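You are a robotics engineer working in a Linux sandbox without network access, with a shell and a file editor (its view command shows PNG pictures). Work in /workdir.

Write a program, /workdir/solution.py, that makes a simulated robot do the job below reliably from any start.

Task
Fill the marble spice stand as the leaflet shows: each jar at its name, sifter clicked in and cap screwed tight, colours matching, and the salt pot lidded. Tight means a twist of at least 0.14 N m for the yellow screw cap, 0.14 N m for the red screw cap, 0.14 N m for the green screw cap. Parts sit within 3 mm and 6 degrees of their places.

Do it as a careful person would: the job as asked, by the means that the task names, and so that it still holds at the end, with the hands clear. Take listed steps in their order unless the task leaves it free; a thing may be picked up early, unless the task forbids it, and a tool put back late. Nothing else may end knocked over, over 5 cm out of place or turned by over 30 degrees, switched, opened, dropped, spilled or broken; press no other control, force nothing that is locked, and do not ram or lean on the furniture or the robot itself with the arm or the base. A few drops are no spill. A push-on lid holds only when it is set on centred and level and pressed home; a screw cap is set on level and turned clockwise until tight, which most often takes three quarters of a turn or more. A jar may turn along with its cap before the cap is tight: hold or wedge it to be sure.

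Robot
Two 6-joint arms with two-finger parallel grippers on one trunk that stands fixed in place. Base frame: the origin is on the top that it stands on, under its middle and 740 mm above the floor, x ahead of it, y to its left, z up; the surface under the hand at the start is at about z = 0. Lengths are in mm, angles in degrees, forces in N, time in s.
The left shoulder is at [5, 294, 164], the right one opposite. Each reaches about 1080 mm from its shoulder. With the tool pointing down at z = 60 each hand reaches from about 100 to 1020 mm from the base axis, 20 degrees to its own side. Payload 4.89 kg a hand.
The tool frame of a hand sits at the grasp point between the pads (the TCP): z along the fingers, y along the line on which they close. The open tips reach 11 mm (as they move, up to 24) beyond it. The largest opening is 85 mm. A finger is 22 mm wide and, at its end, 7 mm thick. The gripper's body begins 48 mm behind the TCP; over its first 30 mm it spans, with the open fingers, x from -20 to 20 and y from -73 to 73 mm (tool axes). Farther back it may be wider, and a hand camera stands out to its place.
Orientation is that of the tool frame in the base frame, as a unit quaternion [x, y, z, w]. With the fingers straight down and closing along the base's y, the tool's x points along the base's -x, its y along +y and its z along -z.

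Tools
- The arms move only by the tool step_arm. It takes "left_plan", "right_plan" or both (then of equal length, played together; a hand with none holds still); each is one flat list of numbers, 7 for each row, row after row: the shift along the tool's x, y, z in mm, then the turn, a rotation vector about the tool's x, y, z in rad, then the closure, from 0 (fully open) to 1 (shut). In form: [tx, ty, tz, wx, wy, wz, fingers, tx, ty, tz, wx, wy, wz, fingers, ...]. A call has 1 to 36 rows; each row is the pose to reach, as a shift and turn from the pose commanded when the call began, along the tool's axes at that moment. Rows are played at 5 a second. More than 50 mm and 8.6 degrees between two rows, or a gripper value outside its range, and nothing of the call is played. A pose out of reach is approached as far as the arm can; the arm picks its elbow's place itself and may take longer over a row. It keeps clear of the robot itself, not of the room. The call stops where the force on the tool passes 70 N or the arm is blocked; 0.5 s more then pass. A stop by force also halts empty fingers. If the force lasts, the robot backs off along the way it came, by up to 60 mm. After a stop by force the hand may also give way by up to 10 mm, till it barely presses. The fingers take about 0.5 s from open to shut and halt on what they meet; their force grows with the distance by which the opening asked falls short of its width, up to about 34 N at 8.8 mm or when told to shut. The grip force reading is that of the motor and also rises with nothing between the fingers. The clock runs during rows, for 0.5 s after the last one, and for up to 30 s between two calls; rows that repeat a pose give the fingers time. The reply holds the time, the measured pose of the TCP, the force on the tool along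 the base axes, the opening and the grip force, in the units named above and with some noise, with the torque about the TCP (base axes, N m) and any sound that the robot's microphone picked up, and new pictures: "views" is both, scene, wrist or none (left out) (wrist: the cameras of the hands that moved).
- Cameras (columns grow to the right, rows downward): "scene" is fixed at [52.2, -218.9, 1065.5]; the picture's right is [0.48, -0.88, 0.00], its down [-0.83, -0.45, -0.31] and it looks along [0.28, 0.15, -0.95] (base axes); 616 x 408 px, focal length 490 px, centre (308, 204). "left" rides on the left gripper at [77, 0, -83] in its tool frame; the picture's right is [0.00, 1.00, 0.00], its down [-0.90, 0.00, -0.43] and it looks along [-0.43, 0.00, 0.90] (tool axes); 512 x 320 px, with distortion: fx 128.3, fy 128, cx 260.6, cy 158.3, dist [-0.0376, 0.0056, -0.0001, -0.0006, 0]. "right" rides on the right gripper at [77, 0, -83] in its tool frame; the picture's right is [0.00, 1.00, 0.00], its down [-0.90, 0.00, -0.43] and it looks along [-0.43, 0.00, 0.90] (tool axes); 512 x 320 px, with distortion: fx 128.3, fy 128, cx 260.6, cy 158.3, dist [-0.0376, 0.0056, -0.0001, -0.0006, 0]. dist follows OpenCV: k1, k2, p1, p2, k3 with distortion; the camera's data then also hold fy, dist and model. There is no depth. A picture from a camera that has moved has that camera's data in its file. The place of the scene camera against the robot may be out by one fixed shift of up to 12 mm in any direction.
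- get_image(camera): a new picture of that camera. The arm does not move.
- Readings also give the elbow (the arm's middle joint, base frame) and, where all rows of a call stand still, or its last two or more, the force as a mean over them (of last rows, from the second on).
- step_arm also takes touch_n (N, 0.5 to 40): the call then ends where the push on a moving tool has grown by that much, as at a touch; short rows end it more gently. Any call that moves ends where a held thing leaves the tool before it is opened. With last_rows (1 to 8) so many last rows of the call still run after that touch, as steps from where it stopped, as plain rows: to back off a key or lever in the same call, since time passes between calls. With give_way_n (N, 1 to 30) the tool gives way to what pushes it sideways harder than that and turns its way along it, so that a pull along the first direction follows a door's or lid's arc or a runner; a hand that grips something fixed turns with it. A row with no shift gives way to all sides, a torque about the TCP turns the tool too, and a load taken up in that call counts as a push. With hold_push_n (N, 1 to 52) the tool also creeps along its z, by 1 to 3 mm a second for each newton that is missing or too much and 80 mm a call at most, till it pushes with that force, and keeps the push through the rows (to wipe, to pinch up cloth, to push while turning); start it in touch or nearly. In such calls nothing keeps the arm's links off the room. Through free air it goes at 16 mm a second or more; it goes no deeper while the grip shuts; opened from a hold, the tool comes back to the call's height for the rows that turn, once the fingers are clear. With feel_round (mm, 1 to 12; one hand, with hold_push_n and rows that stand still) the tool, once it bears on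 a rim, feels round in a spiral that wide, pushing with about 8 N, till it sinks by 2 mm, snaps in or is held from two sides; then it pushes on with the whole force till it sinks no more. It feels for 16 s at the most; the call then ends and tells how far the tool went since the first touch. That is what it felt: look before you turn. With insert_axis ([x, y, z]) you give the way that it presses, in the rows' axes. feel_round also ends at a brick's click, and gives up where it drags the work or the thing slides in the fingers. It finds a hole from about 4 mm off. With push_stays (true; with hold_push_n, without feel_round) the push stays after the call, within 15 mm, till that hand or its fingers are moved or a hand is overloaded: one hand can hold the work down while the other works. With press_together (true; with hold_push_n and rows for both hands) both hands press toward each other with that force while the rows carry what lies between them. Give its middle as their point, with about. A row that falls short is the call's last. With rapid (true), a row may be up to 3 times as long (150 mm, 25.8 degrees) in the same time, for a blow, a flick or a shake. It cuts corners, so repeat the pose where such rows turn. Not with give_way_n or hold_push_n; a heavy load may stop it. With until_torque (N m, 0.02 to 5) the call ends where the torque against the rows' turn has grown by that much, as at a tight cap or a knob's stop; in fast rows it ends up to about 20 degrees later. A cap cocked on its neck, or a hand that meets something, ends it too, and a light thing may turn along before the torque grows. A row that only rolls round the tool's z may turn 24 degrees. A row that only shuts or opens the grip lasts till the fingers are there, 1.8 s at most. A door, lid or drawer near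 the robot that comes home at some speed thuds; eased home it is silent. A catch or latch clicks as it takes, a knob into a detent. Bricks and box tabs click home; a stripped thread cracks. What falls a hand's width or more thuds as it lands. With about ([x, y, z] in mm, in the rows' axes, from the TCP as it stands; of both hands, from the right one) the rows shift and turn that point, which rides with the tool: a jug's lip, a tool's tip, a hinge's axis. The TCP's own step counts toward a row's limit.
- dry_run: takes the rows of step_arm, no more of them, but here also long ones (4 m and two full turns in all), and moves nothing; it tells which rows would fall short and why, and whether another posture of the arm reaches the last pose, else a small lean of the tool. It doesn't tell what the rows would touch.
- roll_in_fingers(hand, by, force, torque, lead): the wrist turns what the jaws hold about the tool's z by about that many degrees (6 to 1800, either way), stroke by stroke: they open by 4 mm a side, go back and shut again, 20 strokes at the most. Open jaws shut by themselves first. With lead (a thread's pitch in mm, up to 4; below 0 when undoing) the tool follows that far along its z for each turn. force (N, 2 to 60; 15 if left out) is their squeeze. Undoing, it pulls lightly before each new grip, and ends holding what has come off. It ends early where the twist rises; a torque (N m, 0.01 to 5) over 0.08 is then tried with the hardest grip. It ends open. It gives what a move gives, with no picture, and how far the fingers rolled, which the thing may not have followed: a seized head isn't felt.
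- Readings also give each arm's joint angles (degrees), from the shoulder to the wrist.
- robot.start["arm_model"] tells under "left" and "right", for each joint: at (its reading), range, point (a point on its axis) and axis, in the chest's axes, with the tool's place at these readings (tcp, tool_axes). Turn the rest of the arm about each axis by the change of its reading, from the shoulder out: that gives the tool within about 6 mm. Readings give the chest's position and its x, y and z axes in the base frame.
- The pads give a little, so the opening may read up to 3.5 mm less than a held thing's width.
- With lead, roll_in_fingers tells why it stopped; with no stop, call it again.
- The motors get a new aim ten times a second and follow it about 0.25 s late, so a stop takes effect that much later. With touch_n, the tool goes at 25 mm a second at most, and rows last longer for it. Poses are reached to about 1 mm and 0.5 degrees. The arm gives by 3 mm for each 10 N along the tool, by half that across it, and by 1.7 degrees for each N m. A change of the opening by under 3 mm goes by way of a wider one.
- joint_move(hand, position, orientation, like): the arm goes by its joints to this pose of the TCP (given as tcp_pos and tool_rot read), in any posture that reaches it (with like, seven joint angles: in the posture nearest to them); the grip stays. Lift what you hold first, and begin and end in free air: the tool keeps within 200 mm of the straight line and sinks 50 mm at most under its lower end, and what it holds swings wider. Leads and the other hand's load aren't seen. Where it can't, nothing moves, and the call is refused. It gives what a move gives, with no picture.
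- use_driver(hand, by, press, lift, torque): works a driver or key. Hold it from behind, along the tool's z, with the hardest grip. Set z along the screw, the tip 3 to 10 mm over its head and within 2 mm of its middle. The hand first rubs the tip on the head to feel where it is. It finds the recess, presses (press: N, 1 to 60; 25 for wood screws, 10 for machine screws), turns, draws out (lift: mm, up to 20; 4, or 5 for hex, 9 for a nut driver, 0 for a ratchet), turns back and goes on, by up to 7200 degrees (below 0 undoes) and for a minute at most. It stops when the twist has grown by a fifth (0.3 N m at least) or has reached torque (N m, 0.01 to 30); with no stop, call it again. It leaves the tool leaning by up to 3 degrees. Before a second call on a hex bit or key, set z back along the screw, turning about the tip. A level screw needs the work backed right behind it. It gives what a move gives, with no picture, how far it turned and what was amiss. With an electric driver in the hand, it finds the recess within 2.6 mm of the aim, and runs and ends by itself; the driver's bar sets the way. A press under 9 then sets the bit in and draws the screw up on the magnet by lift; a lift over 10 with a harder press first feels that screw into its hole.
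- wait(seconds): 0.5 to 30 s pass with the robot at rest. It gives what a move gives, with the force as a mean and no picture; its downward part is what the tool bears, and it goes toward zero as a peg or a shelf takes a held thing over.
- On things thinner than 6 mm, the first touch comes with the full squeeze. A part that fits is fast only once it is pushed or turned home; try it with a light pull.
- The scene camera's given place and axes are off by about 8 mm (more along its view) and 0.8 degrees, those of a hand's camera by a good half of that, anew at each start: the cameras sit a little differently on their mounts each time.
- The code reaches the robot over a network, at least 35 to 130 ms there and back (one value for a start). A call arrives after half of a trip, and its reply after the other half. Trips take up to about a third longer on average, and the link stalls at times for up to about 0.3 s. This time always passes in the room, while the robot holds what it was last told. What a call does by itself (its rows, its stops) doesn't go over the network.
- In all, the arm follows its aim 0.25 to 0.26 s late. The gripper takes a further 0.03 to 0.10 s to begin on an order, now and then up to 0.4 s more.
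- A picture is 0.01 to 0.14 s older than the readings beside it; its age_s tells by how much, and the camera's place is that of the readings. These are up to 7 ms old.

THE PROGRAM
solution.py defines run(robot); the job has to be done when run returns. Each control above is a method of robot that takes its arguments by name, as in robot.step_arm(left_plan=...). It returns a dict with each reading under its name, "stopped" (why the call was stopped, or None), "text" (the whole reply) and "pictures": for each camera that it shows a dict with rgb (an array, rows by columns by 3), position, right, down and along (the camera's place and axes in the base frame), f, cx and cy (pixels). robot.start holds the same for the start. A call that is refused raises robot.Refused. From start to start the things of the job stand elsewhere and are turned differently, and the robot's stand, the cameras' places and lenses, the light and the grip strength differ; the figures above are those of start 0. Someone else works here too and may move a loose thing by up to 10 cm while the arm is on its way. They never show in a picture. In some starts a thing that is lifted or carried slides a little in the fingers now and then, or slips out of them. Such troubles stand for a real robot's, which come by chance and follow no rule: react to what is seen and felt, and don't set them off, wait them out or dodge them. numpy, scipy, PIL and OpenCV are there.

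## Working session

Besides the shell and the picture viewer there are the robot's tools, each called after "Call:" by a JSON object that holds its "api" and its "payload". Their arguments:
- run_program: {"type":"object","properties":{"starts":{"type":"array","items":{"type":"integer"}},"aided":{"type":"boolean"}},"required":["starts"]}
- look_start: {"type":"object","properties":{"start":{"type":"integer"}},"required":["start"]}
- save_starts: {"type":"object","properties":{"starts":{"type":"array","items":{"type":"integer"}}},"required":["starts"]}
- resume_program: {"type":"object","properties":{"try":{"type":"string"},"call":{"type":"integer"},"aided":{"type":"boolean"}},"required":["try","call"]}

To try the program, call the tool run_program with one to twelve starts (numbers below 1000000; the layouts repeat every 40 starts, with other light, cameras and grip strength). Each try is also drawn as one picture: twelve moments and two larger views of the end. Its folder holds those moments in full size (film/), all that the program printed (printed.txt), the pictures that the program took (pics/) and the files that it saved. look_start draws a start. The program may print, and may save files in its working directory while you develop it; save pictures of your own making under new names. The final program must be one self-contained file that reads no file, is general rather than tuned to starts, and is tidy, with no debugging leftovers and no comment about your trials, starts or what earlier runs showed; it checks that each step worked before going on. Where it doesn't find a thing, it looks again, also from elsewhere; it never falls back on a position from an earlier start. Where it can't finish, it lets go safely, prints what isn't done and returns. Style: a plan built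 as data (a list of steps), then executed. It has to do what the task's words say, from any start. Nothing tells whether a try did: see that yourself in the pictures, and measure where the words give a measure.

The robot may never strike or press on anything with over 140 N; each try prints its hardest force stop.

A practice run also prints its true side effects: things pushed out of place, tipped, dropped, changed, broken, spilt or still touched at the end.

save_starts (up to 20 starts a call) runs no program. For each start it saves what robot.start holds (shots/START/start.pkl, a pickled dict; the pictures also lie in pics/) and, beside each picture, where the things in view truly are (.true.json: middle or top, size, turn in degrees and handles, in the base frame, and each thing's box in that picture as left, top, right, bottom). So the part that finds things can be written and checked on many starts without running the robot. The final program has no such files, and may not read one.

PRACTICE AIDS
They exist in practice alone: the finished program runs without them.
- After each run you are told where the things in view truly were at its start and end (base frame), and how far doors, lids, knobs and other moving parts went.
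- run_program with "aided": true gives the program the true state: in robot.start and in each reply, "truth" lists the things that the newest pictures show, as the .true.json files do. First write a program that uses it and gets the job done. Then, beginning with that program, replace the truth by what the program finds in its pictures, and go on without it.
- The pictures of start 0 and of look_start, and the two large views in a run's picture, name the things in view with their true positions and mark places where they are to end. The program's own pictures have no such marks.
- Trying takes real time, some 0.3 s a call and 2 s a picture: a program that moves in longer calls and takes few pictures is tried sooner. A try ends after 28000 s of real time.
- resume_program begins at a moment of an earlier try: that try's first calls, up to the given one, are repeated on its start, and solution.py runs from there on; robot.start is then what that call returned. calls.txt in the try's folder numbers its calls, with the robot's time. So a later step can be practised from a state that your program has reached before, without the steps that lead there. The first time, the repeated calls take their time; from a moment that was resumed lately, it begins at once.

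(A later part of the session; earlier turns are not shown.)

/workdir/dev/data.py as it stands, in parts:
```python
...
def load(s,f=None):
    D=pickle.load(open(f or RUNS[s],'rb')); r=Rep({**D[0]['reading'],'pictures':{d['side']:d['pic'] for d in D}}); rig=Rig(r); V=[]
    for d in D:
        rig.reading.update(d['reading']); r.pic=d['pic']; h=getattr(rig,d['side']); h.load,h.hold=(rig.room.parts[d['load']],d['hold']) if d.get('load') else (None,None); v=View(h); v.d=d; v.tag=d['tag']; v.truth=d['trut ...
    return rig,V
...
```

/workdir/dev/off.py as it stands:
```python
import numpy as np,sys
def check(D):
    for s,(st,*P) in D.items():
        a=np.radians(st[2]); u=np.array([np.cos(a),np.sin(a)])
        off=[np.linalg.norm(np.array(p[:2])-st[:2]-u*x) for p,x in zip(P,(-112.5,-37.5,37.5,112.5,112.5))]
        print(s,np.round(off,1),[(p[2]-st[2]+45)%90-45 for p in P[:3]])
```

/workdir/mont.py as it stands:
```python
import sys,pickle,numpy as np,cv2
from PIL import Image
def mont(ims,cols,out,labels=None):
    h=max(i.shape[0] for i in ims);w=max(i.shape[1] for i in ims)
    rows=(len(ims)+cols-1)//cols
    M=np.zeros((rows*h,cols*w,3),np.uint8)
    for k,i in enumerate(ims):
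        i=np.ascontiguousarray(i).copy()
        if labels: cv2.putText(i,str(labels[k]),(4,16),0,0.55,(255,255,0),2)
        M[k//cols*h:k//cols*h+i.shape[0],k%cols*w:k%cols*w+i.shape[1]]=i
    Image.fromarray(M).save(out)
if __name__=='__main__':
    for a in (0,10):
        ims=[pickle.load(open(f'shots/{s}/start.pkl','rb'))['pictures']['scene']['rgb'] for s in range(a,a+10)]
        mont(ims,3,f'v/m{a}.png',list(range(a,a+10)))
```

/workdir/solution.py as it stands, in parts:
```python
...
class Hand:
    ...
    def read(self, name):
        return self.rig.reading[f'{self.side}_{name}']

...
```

Call:
{"api": "run_program", "payload": {"starts": [506,507,508,509,510,511,512,513,514,515,516,517]}}

```text
start 506: the program ran to its end; ended at 885 s after 490 calls; force stops 0; side effects: none; picture: runs/044_start506/film.png
truly, at the start (base frame, mm): marble spice stand middle [343.0, -35.0, 20.0], turned -173.0 degrees; square turmeric jar middle [295.0, 202.0, 52.0], turned 112.0 degrees; square paprika jar middle [501.0, 384.0, 22.0], turned -179.0 degrees; square parsley jar middle [133.0, 303.0, 44.0], turned 131.0 degrees; salt pot middle [439.0, 262.0, 36.0], turned -108.0 degrees; salt pot lid middle [526.0, -326.0, 14.0], turned -4.0 degrees; yellow sifter middle [264.0, -265.0, 13.0], turned 70.0 degrees; yellow screw cap middle [340.0, -453.0, 16.0], turned -60.0 degrees; red sifter middle [193.0, -358.0, 13.0], turned 15.0 degrees; red screw cap middle [332.0, -260.0, 18.0], turned 79.0 degrees; green sifter middle [272.0, -173.0, 5.0], turned 152.0 degrees; green screw cap middle [319.0, -328.0, 18.0], turned 79.0 degrees; spice stand leaflet middle [622.0, -36.0, 133.0], turned -92.0 degrees; grey cap board middle [319.0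, -328.0, 4.0], turned -101.0 degrees; whiting steak middle [648.0, 411.0, 17.0], turned 98.0 degrees; whiting steak middle [592.0, 409.0, 17.0], turned -84.0 degrees
truly, at the end (base frame, mm): marble spice stand middle [343.0, -35.0, 20.0], turned -173.0 degrees; square turmeric jar middle [454.0, -20.0, 58.0], turned 97.0 degrees; square paprika jar middle [380.0, -30.0, 58.0], turned 96.0 degrees; square parsley jar middle [306.0, -40.0, 58.0], turned 96.0 degrees; salt pot middle [232.0, -50.0, 42.0], turned -102.0 degrees; salt pot lid middle [231.0, -49.0, 75.0], turned 101.0 degrees; yellow screw cap middle [454.0, -20.0, 100.0], turned 98.0 degrees; red screw cap middle [380.0, -30.0, 100.0], turned -87.0 degrees; green screw cap middle [306.0, -40.0, 100.0], turned -88.0 degrees; whiting steak middle [592.0, 409.0, 17.0], turned -84.0 degrees; whiting steak middle [592.0, 473.0, 17.0], turned 95.0 degrees; grey cap board middle [319.0, -328.0, 4.0], turned -101.0 degrees; whiting steak middle [591.0, 533.0, 17.0], turned -102.0 degrees; whiting steak middle [648.0, 411.0, 17.0], turned 98.0 degrees; whiting dish middle [620.0, 472.0, 6.0], turned -90.0 degrees; beige jar board middle [357.0, 255.0, 4.0], turned -67.0 degrees
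salt pot lid: the salt pot lid is not where it was
The spice stand is filled.

start 507: the program ran to its end; ended at 744 s after 396 calls; force stops 0; side effects: none; picture: runs/044_start507/film.png
truly, at the start (base frame, mm): marble spice stand middle [355.0, 11.0, 20.0], turned 145.0 degrees; square turmeric jar middle [304.0, 233.0, 52.0], turned 13.0 degrees; square paprika jar middle [386.0, 409.0, 44.0], turned 59.0 degrees; square parsley jar middle [298.0, 309.0, 52.0], turned 180.0 degrees; salt pot middle [373.0, 236.0, 36.0], turned -79.0 degrees; salt pot lid middle [443.0, -314.0, 22.0], turned 90.0 degrees; yellow sifter middle [269.0, -253.0, 13.0], turned -86.0 degrees; yellow screw cap middle [366.0, -384.0, 18.0], turned 90.0 degrees; red sifter middle [154.0, -362.0, 5.0], turned -43.0 degrees; red screw cap middle [344.0, -226.0, 18.0], turned -76.0 degrees; green sifter middle [291.0, -152.0, 5.0], turned 140.0 degrees; green screw cap middle [365.0, -314.0, 18.0], turned 90.0 degrees; whiting steak middle [592.0, 409.0, 17.0], turned -84.0 degrees; spice stand leaflet middle [624.0, -19.0, 133.0], turned -89.0 degrees; whiting steak middle [648.0, 412.0, 17.0], turned 98.0 degrees; whiting steak middle [592.0, 474.0, 17.0], turned 95.0 degrees
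truly, at the end (base frame, mm): marble spice stand middle [355.0, 11.0, 20.0], turned 144.0 degrees; square turmeric jar middle [446.0, -55.0, 58.0], turned -37.0 degrees; square paprika jar middle [385.0, -11.0, 58.0], turned 54.0 degrees; square parsley jar middle [324.0, 32.0, 58.0], turned -127.0 degrees; salt pot middle [263.0, 77.0, 42.0], turned -110.0 degrees; salt pot lid middle [262.0, 77.0, 75.0], turned 177.0 degrees; yellow screw cap middle [446.0, -55.0, 100.0], turned -97.0 degrees; red screw cap middle [385.0, -11.0, 100.0], turned 119.0 degrees; green screw cap middle [324.0, 32.0, 100.0], turned -53.0 degrees; grey cap board middle [365.0, -314.0, 4.0], turned -90.0 degrees; whiting steak middle [592.0, 409.0, 17.0], turned -84.0 degrees; whiting steak middle [592.0, 474.0, 17.0], turned 95.0 degrees; whiting steak middle [591.0, 533.0, 17.0], turned -102.0 degrees; whiting dish middle [620.0, 472.0, 6.0], turned -90.0 degrees; whiting steak middle [648.0, 412.0, 17.0], turned 98.0 degrees; beige jar board middle [340.0, 252.0, 4.0], turned -90.0 degrees
The spice stand is filled.

start 508: the program ran to its end; ended at 931 s after 513 calls; force stops 0; side effects: none; picture: runs/044_start508/film.png
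truly, at the start (base frame, mm): marble spice stand middle [263.0, -64.0, 20.0], turned 37.0 degrees; square turmeric jar middle [250.0, 159.0, 52.0], turned 52.0 degrees; square paprika jar middle [487.0, 278.0, 44.0], turned -11.0 degrees; square parsley jar middle [293.0, 290.0, 52.0], turned 154.0 degrees; salt pot middle [354.0, 156.0, 36.0], turned 14.0 degrees; salt pot lid middle [471.0, -357.0, 22.0], turned 48.0 degrees; yellow sifter middle [257.0, -390.0, 13.0], turned -136.0 degrees; yellow screw cap middle [365.0, -495.0, 18.0], turned 15.0 degrees; red sifter middle [296.0, -512.0, 11.0], turned -48.0 degrees; red screw cap middle [355.0, -319.0, 18.0], turned 96.0 degrees; green sifter middle [180.0, -242.0, 5.0], turned 148.0 degrees; green screw cap middle [362.0, -389.0, 18.0], turned 96.0 degrees; spice stand leaflet middle [620.0, -60.0, 133.0], turned -90.0 degrees; grey cap board middle [362.0, -389.0, 4.0], turned -84.0 degrees; beige jar board middle [332.0, 206.0, 4.0], turned -92.0 degrees
truly, at the end (base frame, mm): marble spice stand middle [263.0, -64.0, 20.0], turned 37.0 degrees; square turmeric jar middle [173.0, -131.0, 58.0], turned 37.0 degrees; square paprika jar middle [233.0, -87.0, 58.0], turned -142.0 degrees; square parsley jar middle [293.0, -42.0, 58.0], turned 127.0 degrees; salt pot middle [354.0, 4.0, 42.0], turned -54.0 degrees; salt pot lid middle [354.0, 4.0, 75.0], turned 96.0 degrees; yellow screw cap middle [173.0, -131.0, 100.0], turned -80.0 degrees; red screw cap middle [233.0, -87.0, 100.0], turned -38.0 degrees; green screw cap middle [293.0, -42.0, 100.0], turned 13.0 degrees; grey cap board middle [362.0, -389.0, 4.0], turned -84.0 degrees; whiting steak middle [592.0, 424.0, 17.0], turned 95.0 degrees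; whiting steak middle [592.0, 359.0, 17.0], turned -84.0 degrees; whiting steak middle [591.0, 483.0, 17.0], turned -102.0 degrees; whiting dish middle [620.0, 422.0, 6.0], turned -90.0 degrees; whiting steak middle [647.0, 421.0, 17.0], turned -98.0 degrees; whiting steak middle [648.0, 362.0, 17.0], turned 98.0 degrees
red sifter: the red sifter has left the fingers
The spice stand is filled.

start 509: the program ran to its end; ended at 822 s after 455 calls; force stops 0; side effects: none; picture: runs/044_start509/film.png
truly, at the start (base frame, mm): marble spice stand middle [255.0, -28.0, 20.0], turned 179.0 degrees; square turmeric jar middle [224.0, 216.0, 52.0], turned -132.0 degrees; square paprika jar middle [347.0, 277.0, 52.0], turned -17.0 degrees; square parsley jar middle [222.0, 352.0, 52.0], turned 54.0 degrees; salt pot middle [354.0, 208.0, 36.0], turned 86.0 degrees; salt pot lid middle [435.0, -290.0, 22.0], turned -25.0 degrees; yellow screw cap middle [340.0, -361.0, 18.0], turned 151.0 degrees; red screw cap middle [330.0, -171.0, 18.0], turned -104.0 degrees; green sifter middle [223.0, -215.0, 13.0], turned -46.0 degrees; green screw cap middle [339.0, -267.0, 18.0], turned 89.0 degrees; spice stand leaflet middle [599.0, 3.0, 133.0], turned -94.0 degrees; grey cap board middle [339.0, -267.0, 4.0], turned -91.0 degrees; beige jar board middle [328.0, 299.0, 4.0], turned -86.0 degrees; whiting steak middle [592.0, 459.0, 17.0], turned -84.0 degrees
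truly, at the end (base frame, mm): marble spice stand middle [255.0, -28.0, 20.0], turned 179.0 degrees; square turmeric jar middle [367.0, -29.0, 58.0], turned 178.0 degrees; square paprika jar middle [292.0, -29.0, 58.0], turned 87.0 degrees; square parsley jar middle [218.0, -28.0, 58.0], turned -1.0 degrees; salt pot middle [143.0, -26.0, 42.0], turned 95.0 degrees; salt pot lid middle [142.0, -27.0, 75.0], turned 6.0 degrees; yellow screw cap middle [367.0, -29.0, 100.0], turned 11.0 degrees; red screw cap middle [292.0, -29.0, 100.0], turned 94.0 degrees; green screw cap middle [218.0, -28.0, 100.0], turned -49.0 degrees; whiting steak middle [592.0, 459.0, 17.0], turned -84.0 degrees; beige jar board middle [328.0, 299.0, 4.0], turned -86.0 degrees; whiting steak middle [592.0, 524.0, 17.0], turned 95.0 degrees; grey cap board middle [339.0, -267.0, 4.0], turned -91.0 degrees; whiting steak middle [648.0, 462.0, 17.0], turned 98.0 degrees; whiting dish middle [620.0, 522.0, 6.0], turned -90.0 degrees; whiting steak middle [647.0, 521.0, 17.0], turned -98.0 degrees
The spice stand is filled.

start 510: the program ran to its end; ended at 872 s after 477 calls; force stops 0; side effects: none; picture: runs/044_start510/film.png
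truly, at the start (base frame, mm): marble spice stand middle [377.0, 32.0, 20.0], turned 130.0 degrees; square turmeric jar middle [266.0, 228.0, 52.0], turned -169.0 degrees; square paprika jar middle [372.0, 417.0, 52.0], turned -144.0 degrees; square parsley jar middle [191.0, 423.0, 44.0], turned 113.0 degrees; salt pot middle [466.0, 335.0, 32.0], turned 46.0 degrees; salt pot lid middle [417.0, -291.0, 22.0], turned -57.0 degrees; yellow sifter middle [229.0, -297.0, 13.0], turned -75.0 degrees; yellow screw cap middle [326.0, -358.0, 18.0], turned -140.0 degrees; red screw cap middle [350.0, -190.0, 18.0], turned -28.0 degrees; green screw cap middle [349.0, -287.0, 18.0], turned 86.0 degrees; spice stand leaflet middle [620.0, 22.0, 133.0], turned -90.0 degrees; beige jar board middle [333.0, 325.0, 4.0], turned -71.0 degrees; grey cap board middle [349.0, -287.0, 4.0], turned -94.0 degrees; whiting steak middle [592.0, 459.0, 17.0], turned -84.0 degrees; whiting steak middle [648.0, 461.0, 17.0], turned 98.0 degrees
truly, at the end (base frame, mm): marble spice stand middle [377.0, 32.0, 20.0], turned 130.0 degrees; square turmeric jar middle [449.0, -54.0, 58.0], turned -141.0 degrees; square paprika jar middle [401.0, 3.0, 58.0], turned 130.0 degrees; square parsley jar middle [353.0, 61.0, 58.0], turned 39.0 degrees; salt pot middle [305.0, 119.0, 42.0], turned 28.0 degrees; salt pot lid middle [305.0, 119.0, 75.0], turned 5.0 degrees; yellow screw cap middle [449.0, -54.0, 100.0], turned 61.0 degrees; red screw cap middle [401.0, 3.0, 100.0], turned 166.0 degrees; green screw cap middle [353.0, 61.0, 100.0], turned -60.0 degrees; whiting steak middle [592.0, 459.0, 17.0], turned -84.0 degrees; beige jar board middle [333.0, 325.0, 4.0], turned -71.0 degrees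; whiting steak middle [592.0, 523.0, 17.0], turned 95.0 degrees; grey cap board middle [349.0, -287.0, 4.0], turned -94.0 degrees; whiting steak middle [648.0, 461.0, 17.0], turned 98.0 degrees; whiting steak middle [591.0, 583.0, 17.0], turned -102.0 degrees; whiting dish middle [620.0, 522.0, 6.0], turned -90.0 degrees
yellow sifter: the yellow sifter is not where it was
The spice stand is filled.

start 511: the program ran to its end; ended at 878 s after 466 calls; force stops 0; side effects: none; picture: runs/044_start511/film.png
truly, at the start (base frame, mm): marble spice stand middle [261.0, 47.0, 20.0], turned 29.0 degrees; square turmeric jar middle [285.0, 257.0, 52.0], turned -86.0 degrees; square paprika jar middle [410.0, 448.0, 44.0], turned -73.0 degrees; square parsley jar middle [233.0, 344.0, 52.0], turned 50.0 degrees; salt pot middle [527.0, 285.0, 28.0], turned -122.0 degrees; salt pot lid middle [431.0, -284.0, 22.0], turned 93.0 degrees; yellow sifter middle [112.0, -200.0, 5.0], turned 95.0 degrees; yellow screw cap middle [339.0, -406.0, 16.0], turned 62.0 degrees; red screw cap middle [337.0, -219.0, 18.0], turned -173.0 degrees; green sifter middle [271.0, -223.0, 13.0], turned 93.0 degrees; green screw cap middle [353.0, -289.0, 18.0], turned 93.0 degrees; spice stand leaflet middle [625.0, 12.0, 133.0], turned -91.0 degrees; whiting steak middle [592.0, 459.0, 17.0], turned -84.0 degrees; whiting steak middle [648.0, 461.0, 17.0], turned 98.0 degrees; whiting steak middle [592.0, 523.0, 17.0], turned 95.0 degrees; whiting steak middle [647.0, 521.0, 17.0], turned -98.0 degrees
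truly, at the end (base frame, mm): marble spice stand middle [261.0, 47.0, 20.0], turned 29.0 degrees; square turmeric jar middle [163.0, -8.0, 58.0], turned -151.0 degrees; square paprika jar middle [229.0, 29.0, 58.0], turned 119.0 degrees; square parsley jar middle [294.0, 65.0, 58.0], turned -63.0 degrees; salt pot middle [360.0, 102.0, 42.0], turned -105.0 degrees; salt pot lid middle [360.0, 102.0, 75.0], turned 131.0 degrees; yellow screw cap middle [163.0, -8.0, 100.0], turned -115.0 degrees; red screw cap middle [229.0, 29.0, 100.0], turned 41.0 degrees; green screw cap middle [294.0, 65.0, 100.0], turned -94.0 degrees; whiting steak middle [592.0, 459.0, 17.0], turned -84.0 degrees; beige jar board middle [340.0, 302.0, 4.0], turned -90.0 degrees; grey cap board middle [353.0, -289.0, 4.0], turned -87.0 degrees; whiting steak middle [592.0, 523.0, 17.0], turned 95.0 degrees; whiting steak middle [648.0, 461.0, 17.0], turned 98.0 degrees; whiting steak middle [591.0, 583.0, 17.0], turned -102.0 degrees; whiting dish middle [620.0, 522.0, 6.0], turned -90.0 degrees
The spice stand is filled.

start 512: the program ran to its end; ended at 810 s after 434 calls; force stops 0; side effects: none; picture: runs/044_start512/film.png
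truly, at the start (base frame, mm): marble spice stand middle [277.0, -44.0, 20.0], turned 165.0 degrees; square turmeric jar middle [241.0, 116.0, 52.0], turned -62.0 degrees; square paprika jar middle [318.0, 371.0, 44.0], turned -156.0 degrees; square parsley jar middle [187.0, 230.0, 44.0], turned -17.0 degrees; salt pot middle [363.0, 195.0, 36.0], turned 157.0 degrees; salt pot lid middle [466.0, -357.0, 22.0], turned -133.0 degrees; yellow sifter middle [69.0, -288.0, 5.0], turned 25.0 degrees; yellow screw cap middle [346.0, -473.0, 18.0], turned 65.0 degrees; red sifter middle [276.0, -398.0, 13.0], turned -136.0 degrees; red screw cap middle [372.0, -299.0, 18.0], turned 86.0 degrees; green sifter middle [310.0, -274.0, 13.0], turned 59.0 degrees; green screw cap middle [367.0, -369.0, 18.0], turned 86.0 degrees; grey cap board middle [367.0, -369.0, 4.0], turned -94.0 degrees; spice stand leaflet middle [630.0, -55.0, 133.0], turned -91.0 degrees; beige jar board middle [340.0, 202.0, 4.0], turned -90.0 degrees
truly, at the end (base frame, mm): marble spice stand middle [277.0, -44.0, 20.0], turned 165.0 degrees; square turmeric jar middle [385.0, -74.0, 58.0], turned -14.0 degrees; square paprika jar middle [313.0, -54.0, 58.0], turned 165.0 degrees; square parsley jar middle [241.0, -35.0, 58.0], turned -17.0 degrees; salt pot middle [168.0, -16.0, 42.0], turned 149.0 degrees; salt pot lid middle [167.0, -16.0, 75.0], turned -27.0 degrees; yellow screw cap middle [385.0, -74.0, 100.0], turned -56.0 degrees; red screw cap middle [313.0, -54.0, 100.0], turned -53.0 degrees; green screw cap middle [241.0, -35.0, 100.0], turned -84.0 degrees; grey cap board middle [367.0, -369.0, 4.0], turned -94.0 degrees; whiting steak middle [592.0, 424.0, 17.0], turned 95.0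 degrees; whiting steak middle [592.0, 359.0, 17.0], turned -84.0 degrees; whiting steak middle [591.0, 483.0, 17.0], turned -102.0 degrees; whiting dish middle [620.0, 422.0, 6.0], turned -90.0 degrees; whiting steak middle [647.0, 421.0, 17.0], turned -98.0 degrees; whiting steak middle [648.0, 362.0, 17.0], turned 98.0 degrees
The spice stand is filled.

start 513: the program ran to its end; ended at 909 s after 490 calls; force stops 0; side effects: none; picture: runs/044_start513/film.png
truly, at the start (base frame, mm): marble spice stand middle [266.0, -52.0, 20.0], turned -166.0 degrees; square paprika jar middle [364.0, 277.0, 52.0], turned 161.0 degrees; square parsley jar middle [132.0, 275.0, 44.0], turned -153.0 degrees; salt pot middle [393.0, 138.0, 36.0], turned 95.0 degrees; salt pot lid middle [462.0, -353.0, 22.0], turned 121.0 degrees; yellow sifter middle [280.0, -394.0, 13.0], turned -92.0 degrees; yellow screw cap middle [398.0, -482.0, 16.0], turned -127.0 degrees; red sifter middle [239.0, -461.0, 13.0], turned -52.0 degrees; red screw cap middle [316.0, -291.0, 18.0], turned -155.0 degrees; green sifter middle [171.0, -298.0, 5.0], turned -81.0 degrees; green screw cap middle [351.0, -369.0, 18.0], turned 94.0 degrees; spice stand leaflet middle [627.0, -84.0, 133.0], turned -88.0 degrees; grey cap board middle [351.0, -369.0, 4.0], turned -86.0 degrees; beige jar board middle [319.0, 213.0, 4.0], turned -81.0 degrees
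truly, at the end (base frame, mm): marble spice stand middle [266.0, -52.0, 20.0], turned -166.0 degrees; square turmeric jar middle [375.0, -24.0, 58.0], turned -76.0 degrees; square paprika jar middle [302.0, -43.0, 58.0], turned -167.0 degrees; square parsley jar middle [230.0, -61.0, 58.0], turned 103.0 degrees; salt pot middle [158.0, -78.0, 42.0], turned 6.0 degrees; salt pot lid middle [158.0, -79.0, 75.0], turned 171.0 degrees; yellow screw cap middle [375.0, -24.0, 100.0], turned -95.0 degrees; red screw cap middle [302.0, -43.0, 100.0], turned 59.0 degrees; green screw cap middle [230.0, -61.0, 100.0], turned -44.0 degrees; grey cap board middle [351.0, -369.0, 4.0], turned -86.0 degrees; whiting steak middle [592.0, 423.0, 17.0], turned 95.0 degrees; whiting steak middle [592.0, 359.0, 17.0], turned -84.0 degrees; whiting steak middle [591.0, 483.0, 17.0], turned -102.0 degrees; whiting dish middle [620.0, 422.0, 6.0], turned -90.0 degrees; whiting steak middle [647.0, 421.0, 17.0], turned -98.0 degrees; whiting steak middle [648.0, 361.0, 17.0], turned 98.0 degrees
The spice stand is filled.

start 514: the program ran to its end; ended at 898 s after 495 calls; force stops 0; side effects: none; picture: runs/044_start514/film.png
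truly, at the start (base frame, mm): marble spice stand middle [228.0, 97.0, 20.0], turned 141.0 degrees; square turmeric jar middle [243.0, 332.0, 52.0], turned -112.0 degrees; square paprika jar middle [401.0, 517.0, 44.0], turned -171.0 degrees; square parsley jar middle [270.0, 429.0, 52.0], turned 155.0 degrees; salt pot middle [369.0, 334.0, 36.0], turned -91.0 degrees; salt pot lid middle [391.0, -202.0, 22.0], turned -147.0 degrees; yellow sifter middle [172.0, -197.0, 13.0], turned -155.0 degrees; yellow screw cap middle [218.0, -301.0, 18.0], turned -44.0 degrees; red sifter middle [145.0, -305.0, 9.0], turned 152.0 degrees; red screw cap middle [298.0, -155.0, 18.0], turned 82.0 degrees; green sifter middle [221.0, -145.0, 13.0], turned 82.0 degrees; green screw cap middle [294.0, -294.0, 18.0], turned -9.0 degrees; whiting steak middle [542.0, 509.0, 17.0], turned -84.0 degrees; whiting steak middle [598.0, 511.0, 17.0], turned 98.0 degrees; spice stand leaflet middle [566.0, 102.0, 133.0], turned -85.0 degrees; whiting steak middle [542.0, 573.0, 17.0], turned 95.0 degrees
truly, at the end (base frame, mm): marble spice stand middle [228.0, 97.0, 20.0], turned 141.0 degrees; square turmeric jar middle [316.0, 27.0, 58.0], turned -40.0 degrees; square paprika jar middle [257.0, 74.0, 58.0], turned 141.0 degrees; square parsley jar middle [198.0, 121.0, 58.0], turned 142.0 degrees; salt pot middle [139.0, 168.0, 42.0], turned -148.0 degrees; salt pot lid middle [139.0, 167.0, 75.0], turned -78.0 degrees; yellow screw cap middle [316.0, 27.0, 100.0], turned -171.0 degrees; red screw cap middle [257.0, 74.0, 100.0], turned -86.0 degrees; green screw cap middle [198.0, 121.0, 100.0], turned -69.0 degrees; whiting steak middle [542.0, 509.0, 17.0], turned -84.0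 degrees; whiting steak middle [542.0, 573.0, 17.0], turned 95.0 degrees; beige jar board middle [290.0, 352.0, 4.0], turned -90.0 degrees; whiting dish middle [570.0, 572.0, 6.0], turned -90.0 degrees; whiting steak middle [541.0, 633.0, 17.0], turned -102.0 degrees; grey cap board middle [289.0, -225.0, 4.0], turned -98.0 degrees; spice stand leaflet middle [566.0, 102.0, 133.0], turned -85.0 degrees
green cap: the green cap is not where it was
The spice stand is filled.

start 515: the program ran to its end; ended at 1014 s after 526 calls; force stops 0; side effects: none; picture: runs/044_start515/film.png
truly, at the start (base frame, mm): marble spice stand middle [245.0, -111.0, 20.0], turned 171.0 degrees; square turmeric jar middle [161.0, 217.0, 22.0], turned -169.0 degrees; square paprika jar middle [413.0, 295.0, 52.0], turned -22.0 degrees; salt pot middle [402.0, 179.0, 36.0], turned 18.0 degrees; salt pot lid middle [445.0, -332.0, 22.0], turned 165.0 degrees; yellow sifter middle [65.0, -296.0, 5.0], turned 141.0 degrees; yellow screw cap middle [353.0, -435.0, 18.0], turned 89.0 degrees; red sifter middle [288.0, -438.0, 13.0], turned -40.0 degrees; red screw cap middle [306.0, -298.0, 18.0], turned 105.0 degrees; green sifter middle [180.0, -233.0, 5.0], turned -63.0 degrees; green screw cap middle [310.0, -368.0, 18.0], turned -76.0 degrees; spice stand leaflet middle [607.0, -58.0, 133.0], turned -90.0 degrees; beige jar board middle [340.0, 202.0, 4.0], turned -90.0 degrees; whiting steak middle [592.0, 359.0, 17.0], turned -84.0 degrees; whiting steak middle [648.0, 362.0, 17.0], turned 98.0 degrees; grey cap board middle [354.0, -365.0, 4.0], turned -91.0 degrees
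truly, at the end (base frame, mm): marble spice stand middle [245.0, -111.0, 20.0], turned 171.0 degrees; square turmeric jar middle [356.0, -129.0, 58.0], turned -101.0 degrees; square paprika jar middle [282.0, -117.0, 58.0], turned -11.0 degrees; square parsley jar middle [208.0, -104.0, 58.0], turned 80.0 degrees; salt pot middle [135.0, -92.0, 42.0], turned 18.0 degrees; salt pot lid middle [135.0, -92.0, 75.0], turned -180.0 degrees; yellow screw cap middle [356.0, -129.0, 100.0], turned -40.0 degrees; red screw cap middle [282.0, -117.0, 100.0], turned -51.0 degrees; green screw cap middle [208.0, -104.0, 100.0], turned 108.0 degrees; grey cap board middle [354.0, -365.0, 4.0], turned -91.0 degrees; whiting steak middle [592.0, 424.0, 17.0], turned 95.0 degrees; whiting steak middle [592.0, 359.0, 17.0], turned -84.0 degrees; whiting steak middle [591.0, 483.0, 17.0], turned -102.0 degrees; whiting dish middle [620.0, 422.0, 6.0], turned -90.0 degrees; whiting steak middle [647.0, 421.0, 17.0], turned -98.0 degrees; whiting steak middle [648.0, 362.0, 17.0], turned 98.0 degrees
The spice stand is filled.

start 516: the program ran to its end; ended at 937 s after 510 calls; force stops 0; side effects: none; picture: runs/044_start516/film.png
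truly, at the start (base frame, mm): marble spice stand middle [343.0, -67.0, 20.0], turned 3.0 degrees; square turmeric jar middle [157.0, 87.0, 44.0], turned -107.0 degrees; square paprika jar middle [485.0, 265.0, 44.0], turned 103.0 degrees; square parsley jar middle [311.0, 246.0, 52.0], turned 160.0 degrees; salt pot middle [398.0, 130.0, 36.0], turned 14.0 degrees; salt pot lid middle [451.0, -369.0, 22.0], turned -168.0 degrees; yellow sifter middle [263.0, -365.0, 13.0], turned -32.0 degrees; yellow screw cap middle [182.0, -496.0, 10.0], turned 126.0 degrees; red sifter middle [177.0, -314.0, 5.0], turned -20.0 degrees; red screw cap middle [347.0, -320.0, 18.0], turned 91.0 degrees; green sifter middle [242.0, -293.0, 13.0], turned 77.0 degrees; green screw cap middle [349.0, -390.0, 18.0], turned 91.0 degrees; spice stand leaflet middle [626.0, -65.0, 133.0], turned -88.0 degrees; grey cap board middle [349.0, -390.0, 4.0], turned -89.0 degrees; whiting steak middle [592.0, 359.0, 17.0], turned -84.0 degrees; whiting steak middle [648.0, 362.0, 17.0], turned 98.0 degrees
truly, at the end (base frame, mm): marble spice stand middle [343.0, -67.0, 20.0], turned 3.0 degrees; square turmeric jar middle [231.0, -73.0, 58.0], turned -88.0 degrees; square paprika jar middle [306.0, -69.0, 58.0], turned 94.0 degrees; square parsley jar middle [381.0, -64.0, 58.0], turned 93.0 degrees; salt pot middle [455.0, -60.0, 42.0], turned 28.0 degrees; salt pot lid middle [455.0, -61.0, 75.0], turned -125.0 degrees; yellow screw cap middle [231.0, -73.0, 100.0], turned 42.0 degrees; red screw cap middle [306.0, -69.0, 100.0], turned -61.0 degrees; green screw cap middle [381.0, -64.0, 100.0], turned -14.0 degrees; grey cap board middle [349.0, -390.0, 4.0], turned -89.0 degrees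; whiting steak middle [592.0, 424.0, 17.0], turned 95.0 degrees; whiting steak middle [591.0, 483.0, 17.0], turned -102.0 degrees; whiting steak middle [592.0, 359.0, 17.0], turned -84.0 degrees; whiting dish middle [620.0, 422.0, 6.0], turned -90.0 degrees; whiting steak middle [647.0, 421.0, 17.0], turned -98.0 degrees; whiting steak middle [648.0, 362.0, 17.0], turned 98.0 degrees
green cap: the green cap is not where it was
The spice stand is filled.

start 517: the program ran to its end; ended at 972 s after 530 calls; force stops 0; side effects: none; picture: runs/044_start517/film.png
truly, at the start (base frame, mm): marble spice stand middle [337.0, 25.0, 20.0], turned -92.0 degrees; square turmeric jar middle [196.0, 133.0, 44.0], turned 90.0 degrees; square paprika jar middle [507.0, 332.0, 22.0], turned -14.0 degrees; square parsley jar middle [289.0, 305.0, 52.0], turned 174.0 degrees; salt pot middle [433.0, 136.0, 28.0], turned 55.0 degrees; salt pot lid middle [446.0, -246.0, 22.0], turned -120.0 degrees; yellow sifter middle [201.0, -276.0, 5.0], turned 1.0 degrees; yellow screw cap middle [360.0, -400.0, 15.0], turned -83.0 degrees; red screw cap middle [348.0, -180.0, 18.0], turned -10.0 degrees; green sifter middle [182.0, -104.0, 5.0], turned 125.0 degrees; green screw cap middle [358.0, -301.0, 18.0], turned -149.0 degrees; spice stand leaflet middle [614.0, -4.0, 133.0], turned -90.0 degrees; grey cap board middle [360.0, -276.0, 4.0], turned -83.0 degrees; whiting steak middle [592.0, 459.0, 17.0], turned -84.0 degrees; whiting steak middle [648.0, 461.0, 17.0], turned 98.0 degrees; whiting steak middle [592.0, 523.0, 17.0], turned 95.0 degrees
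truly, at the end (base frame, mm): marble spice stand middle [337.0, 25.0, 20.0], turned -92.0 degrees; square turmeric jar middle [341.0, 137.0, 58.0], turned -93.0 degrees; square paprika jar middle [339.0, 62.0, 58.0], turned 86.0 degrees; square parsley jar middle [336.0, -13.0, 58.0], turned 88.0 degrees; salt pot middle [333.0, -88.0, 42.0], turned 25.0 degrees; salt pot lid middle [334.0, -88.0, 75.0], turned -88.0 degrees; yellow screw cap middle [341.0, 137.0, 100.0], turned 75.0 degrees; red screw cap middle [339.0, 62.0, 100.0], turned 160.0 degrees; green screw cap middle [336.0, -13.0, 100.0], turned 66.0 degrees; whiting steak middle [592.0, 459.0, 17.0], turned -84.0 degrees; beige jar board middle [326.0, 325.0, 4.0], turned -92.0 degrees; grey cap board middle [360.0, -276.0, 4.0], turned -83.0 degrees; whiting steak middle [592.0, 523.0, 17.0], turned 95.0 degrees; whiting steak middle [648.0, 461.0, 17.0], turned 98.0 degrees; whiting dish middle [620.0, 522.0, 6.0], turned -90.0 degrees; whiting steak middle [647.0, 521.0, 17.0], turned -98.0 degrees
turmeric jar: the turmeric jar has left the fingers
The spice stand is filled.
```

```bash
cd /workdir && python3 - <<'E'
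exec(open('/workdir/dev/off.py').read())
check({506:[(343,-35,-173),(454,-20,97),(380,-30,96),(306,-40,96),(232,-50),(231,-49)],
507:[(355,11,144),(446,-55,-37),(385,-11,54),(324,32,-127),(263,77),(262,77)],
508:[(263,-64,37),(173,-131,37),(233,-87,-142),(293,-42,127),(354,4),(354,4)],
509:[(255,-28,179),(367,-29,178),(292,-29,87),(218,-28,-1),(143,-26),(142,-27)],
510:[(377,32,130),(449,-54,-141),(401,3,130),(353,61,39),(305,119),(305,119)],
511:[(261,47,29),(163,-8,-151),(229,29,119),(294,65,-63),(360,102),(360,102)],
512:[(277,-44,165),(385,-74,-14),(313,-54,165),(241,-35,-17),(168,-16),(167,-16)],
513:[(266,-52,-166),(375,-24,-76),(302,-43,-167),(230,-61,103),(158,-78),(158,-79)],
514:[(228,97,141),(316,27,-40),(257,74,141),(198,121,142),(139,168),(139,167)],
515:[(245,-111,171),(356,-129,-101),(282,-117,-11),(208,-104,80),(135,-92),(135,-92)],
516:[(343,-67,3),(231,-73,-88),(306,-69,94),(381,-64,93),(455,-60),(455,-61)],
517:[(337,25,-92),(341,137,-93),(339,62,86),(336,-13,88),(333,-88),(334,-88)]})
import pickle,glob
D=pickle.load(open(sorted(glob.glob('/workdir/runs/041_*/data.pkl'))[0],'rb'))
print(D[-1]['truth'].get('salt pot lid'),D[-1]['truth'].get('marble spice stand'))
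E
python3 - <<'E'
import sys,glob; sys.path.insert(0,'/workdir')
from mont import *
ims=[];L=[]
for d in sorted(glob.glob('/workdir/runs/04[34]_start*')):
    f=sorted(glob.glob(d+'/pics/*.png'))[-1]
    im=np.array(Image.open(f).convert('RGB'))[0:260,126:386]; ims.append(im); L.append(d[-3:])
mont(ims,6,'/workdir/v/a.png',L)
E
md5sum solution.py runs/044_start517/solution.py; cat src/*.py | md5sum; grep -nE "open\(|truth|pickle|import os|start [0-9]" solution.py; python3 dev/unused.py
```

```text
506 [1.4 0.5 0.5 1.4 0.4] [0, -1, -1]
507 [0.1 0.3 1.2 1.  2. ] [-1, 0, -1]
508 [0.7 0.4 0.6 1.2 1.2] [0, 1, 0]
509 [1.1 0.6 0.8 0.5 1.1] [-1, -2, 0]
510 [0.4 0.3 0.3 0.9 0.9] [-1, 0, -1]
511 [0.6 0.8 0.3 0.8 0.8] [0, 0, -2]
512 [1.1 0.4 0.7 1.2 1.7] [1, 0, -2]
513 [0.8 0.4 0.4 1.7 1.2] [0, -1, -1]
514 [1.  0.6 0.9 1.6 1.8] [-1, 0, 1]
515 [0.4 0.1 1.1 1.8 1.8] [-2, -2, -1]
516 [0.4 0.5 1.2 1.2 0.4] [-1, 1, 0]
517 [0.4 0.8 0.6 0.6 1.1] [-1, -2, 0]
{'name': 'salt pot lid', 'centre': [259.0, -19.0, 75.0], 'size': [46.0, 46.0, 28.0], 'yaw': 160.0, 'tilt': 0, 'foot_top_z': [61.0, 89.0]} {'name': 'marble spice stand', 'centre': [354.0, -82.0, 20.0], 'size': [310.0, 80.0, 40.0], 'yaw': 146.0, 'tilt': 0, 'foot_top_z': [0.0, 40.0]}
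47a60dc7dd7e25bfd37282b3f4e152ed  solution.py
47a60dc7dd7e25bfd37282b3f4e152ed  runs/044_start517/solution.py
47a60dc7dd7e25bfd37282b3f4e152ed  -
arg stand_edges eye
arg underside_edges eye
def run
undefined set()
no doc ['__init__', '__init__', '__init__', '__init__']
```

View /workdir/v/a.png

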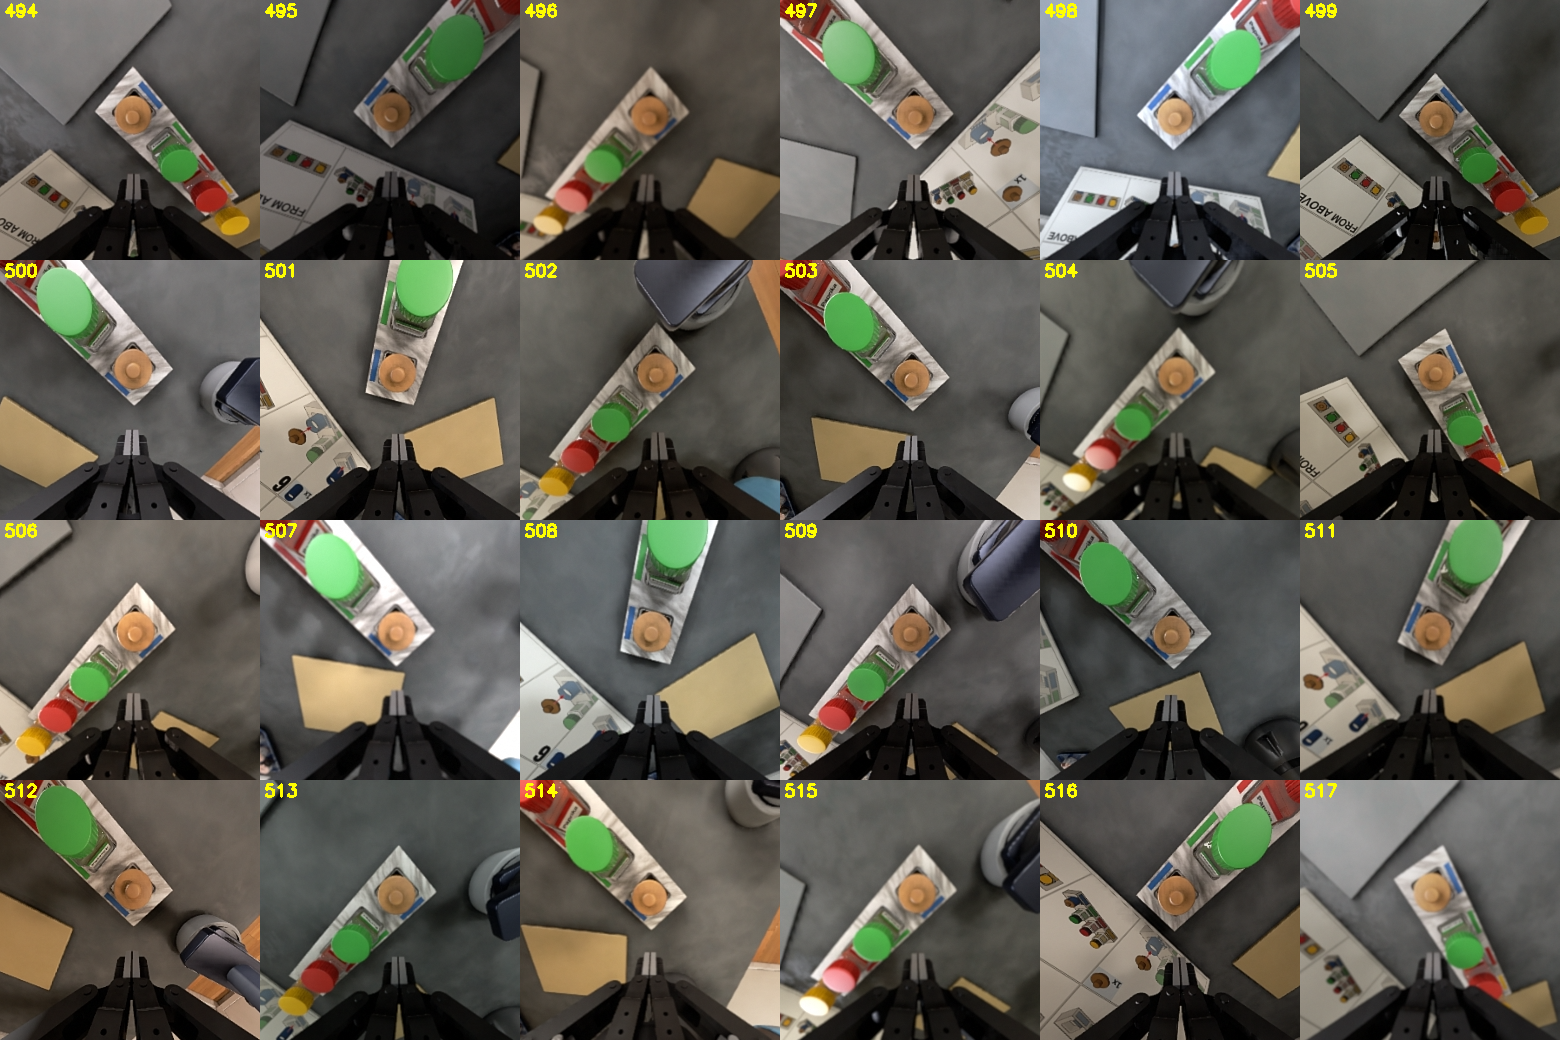

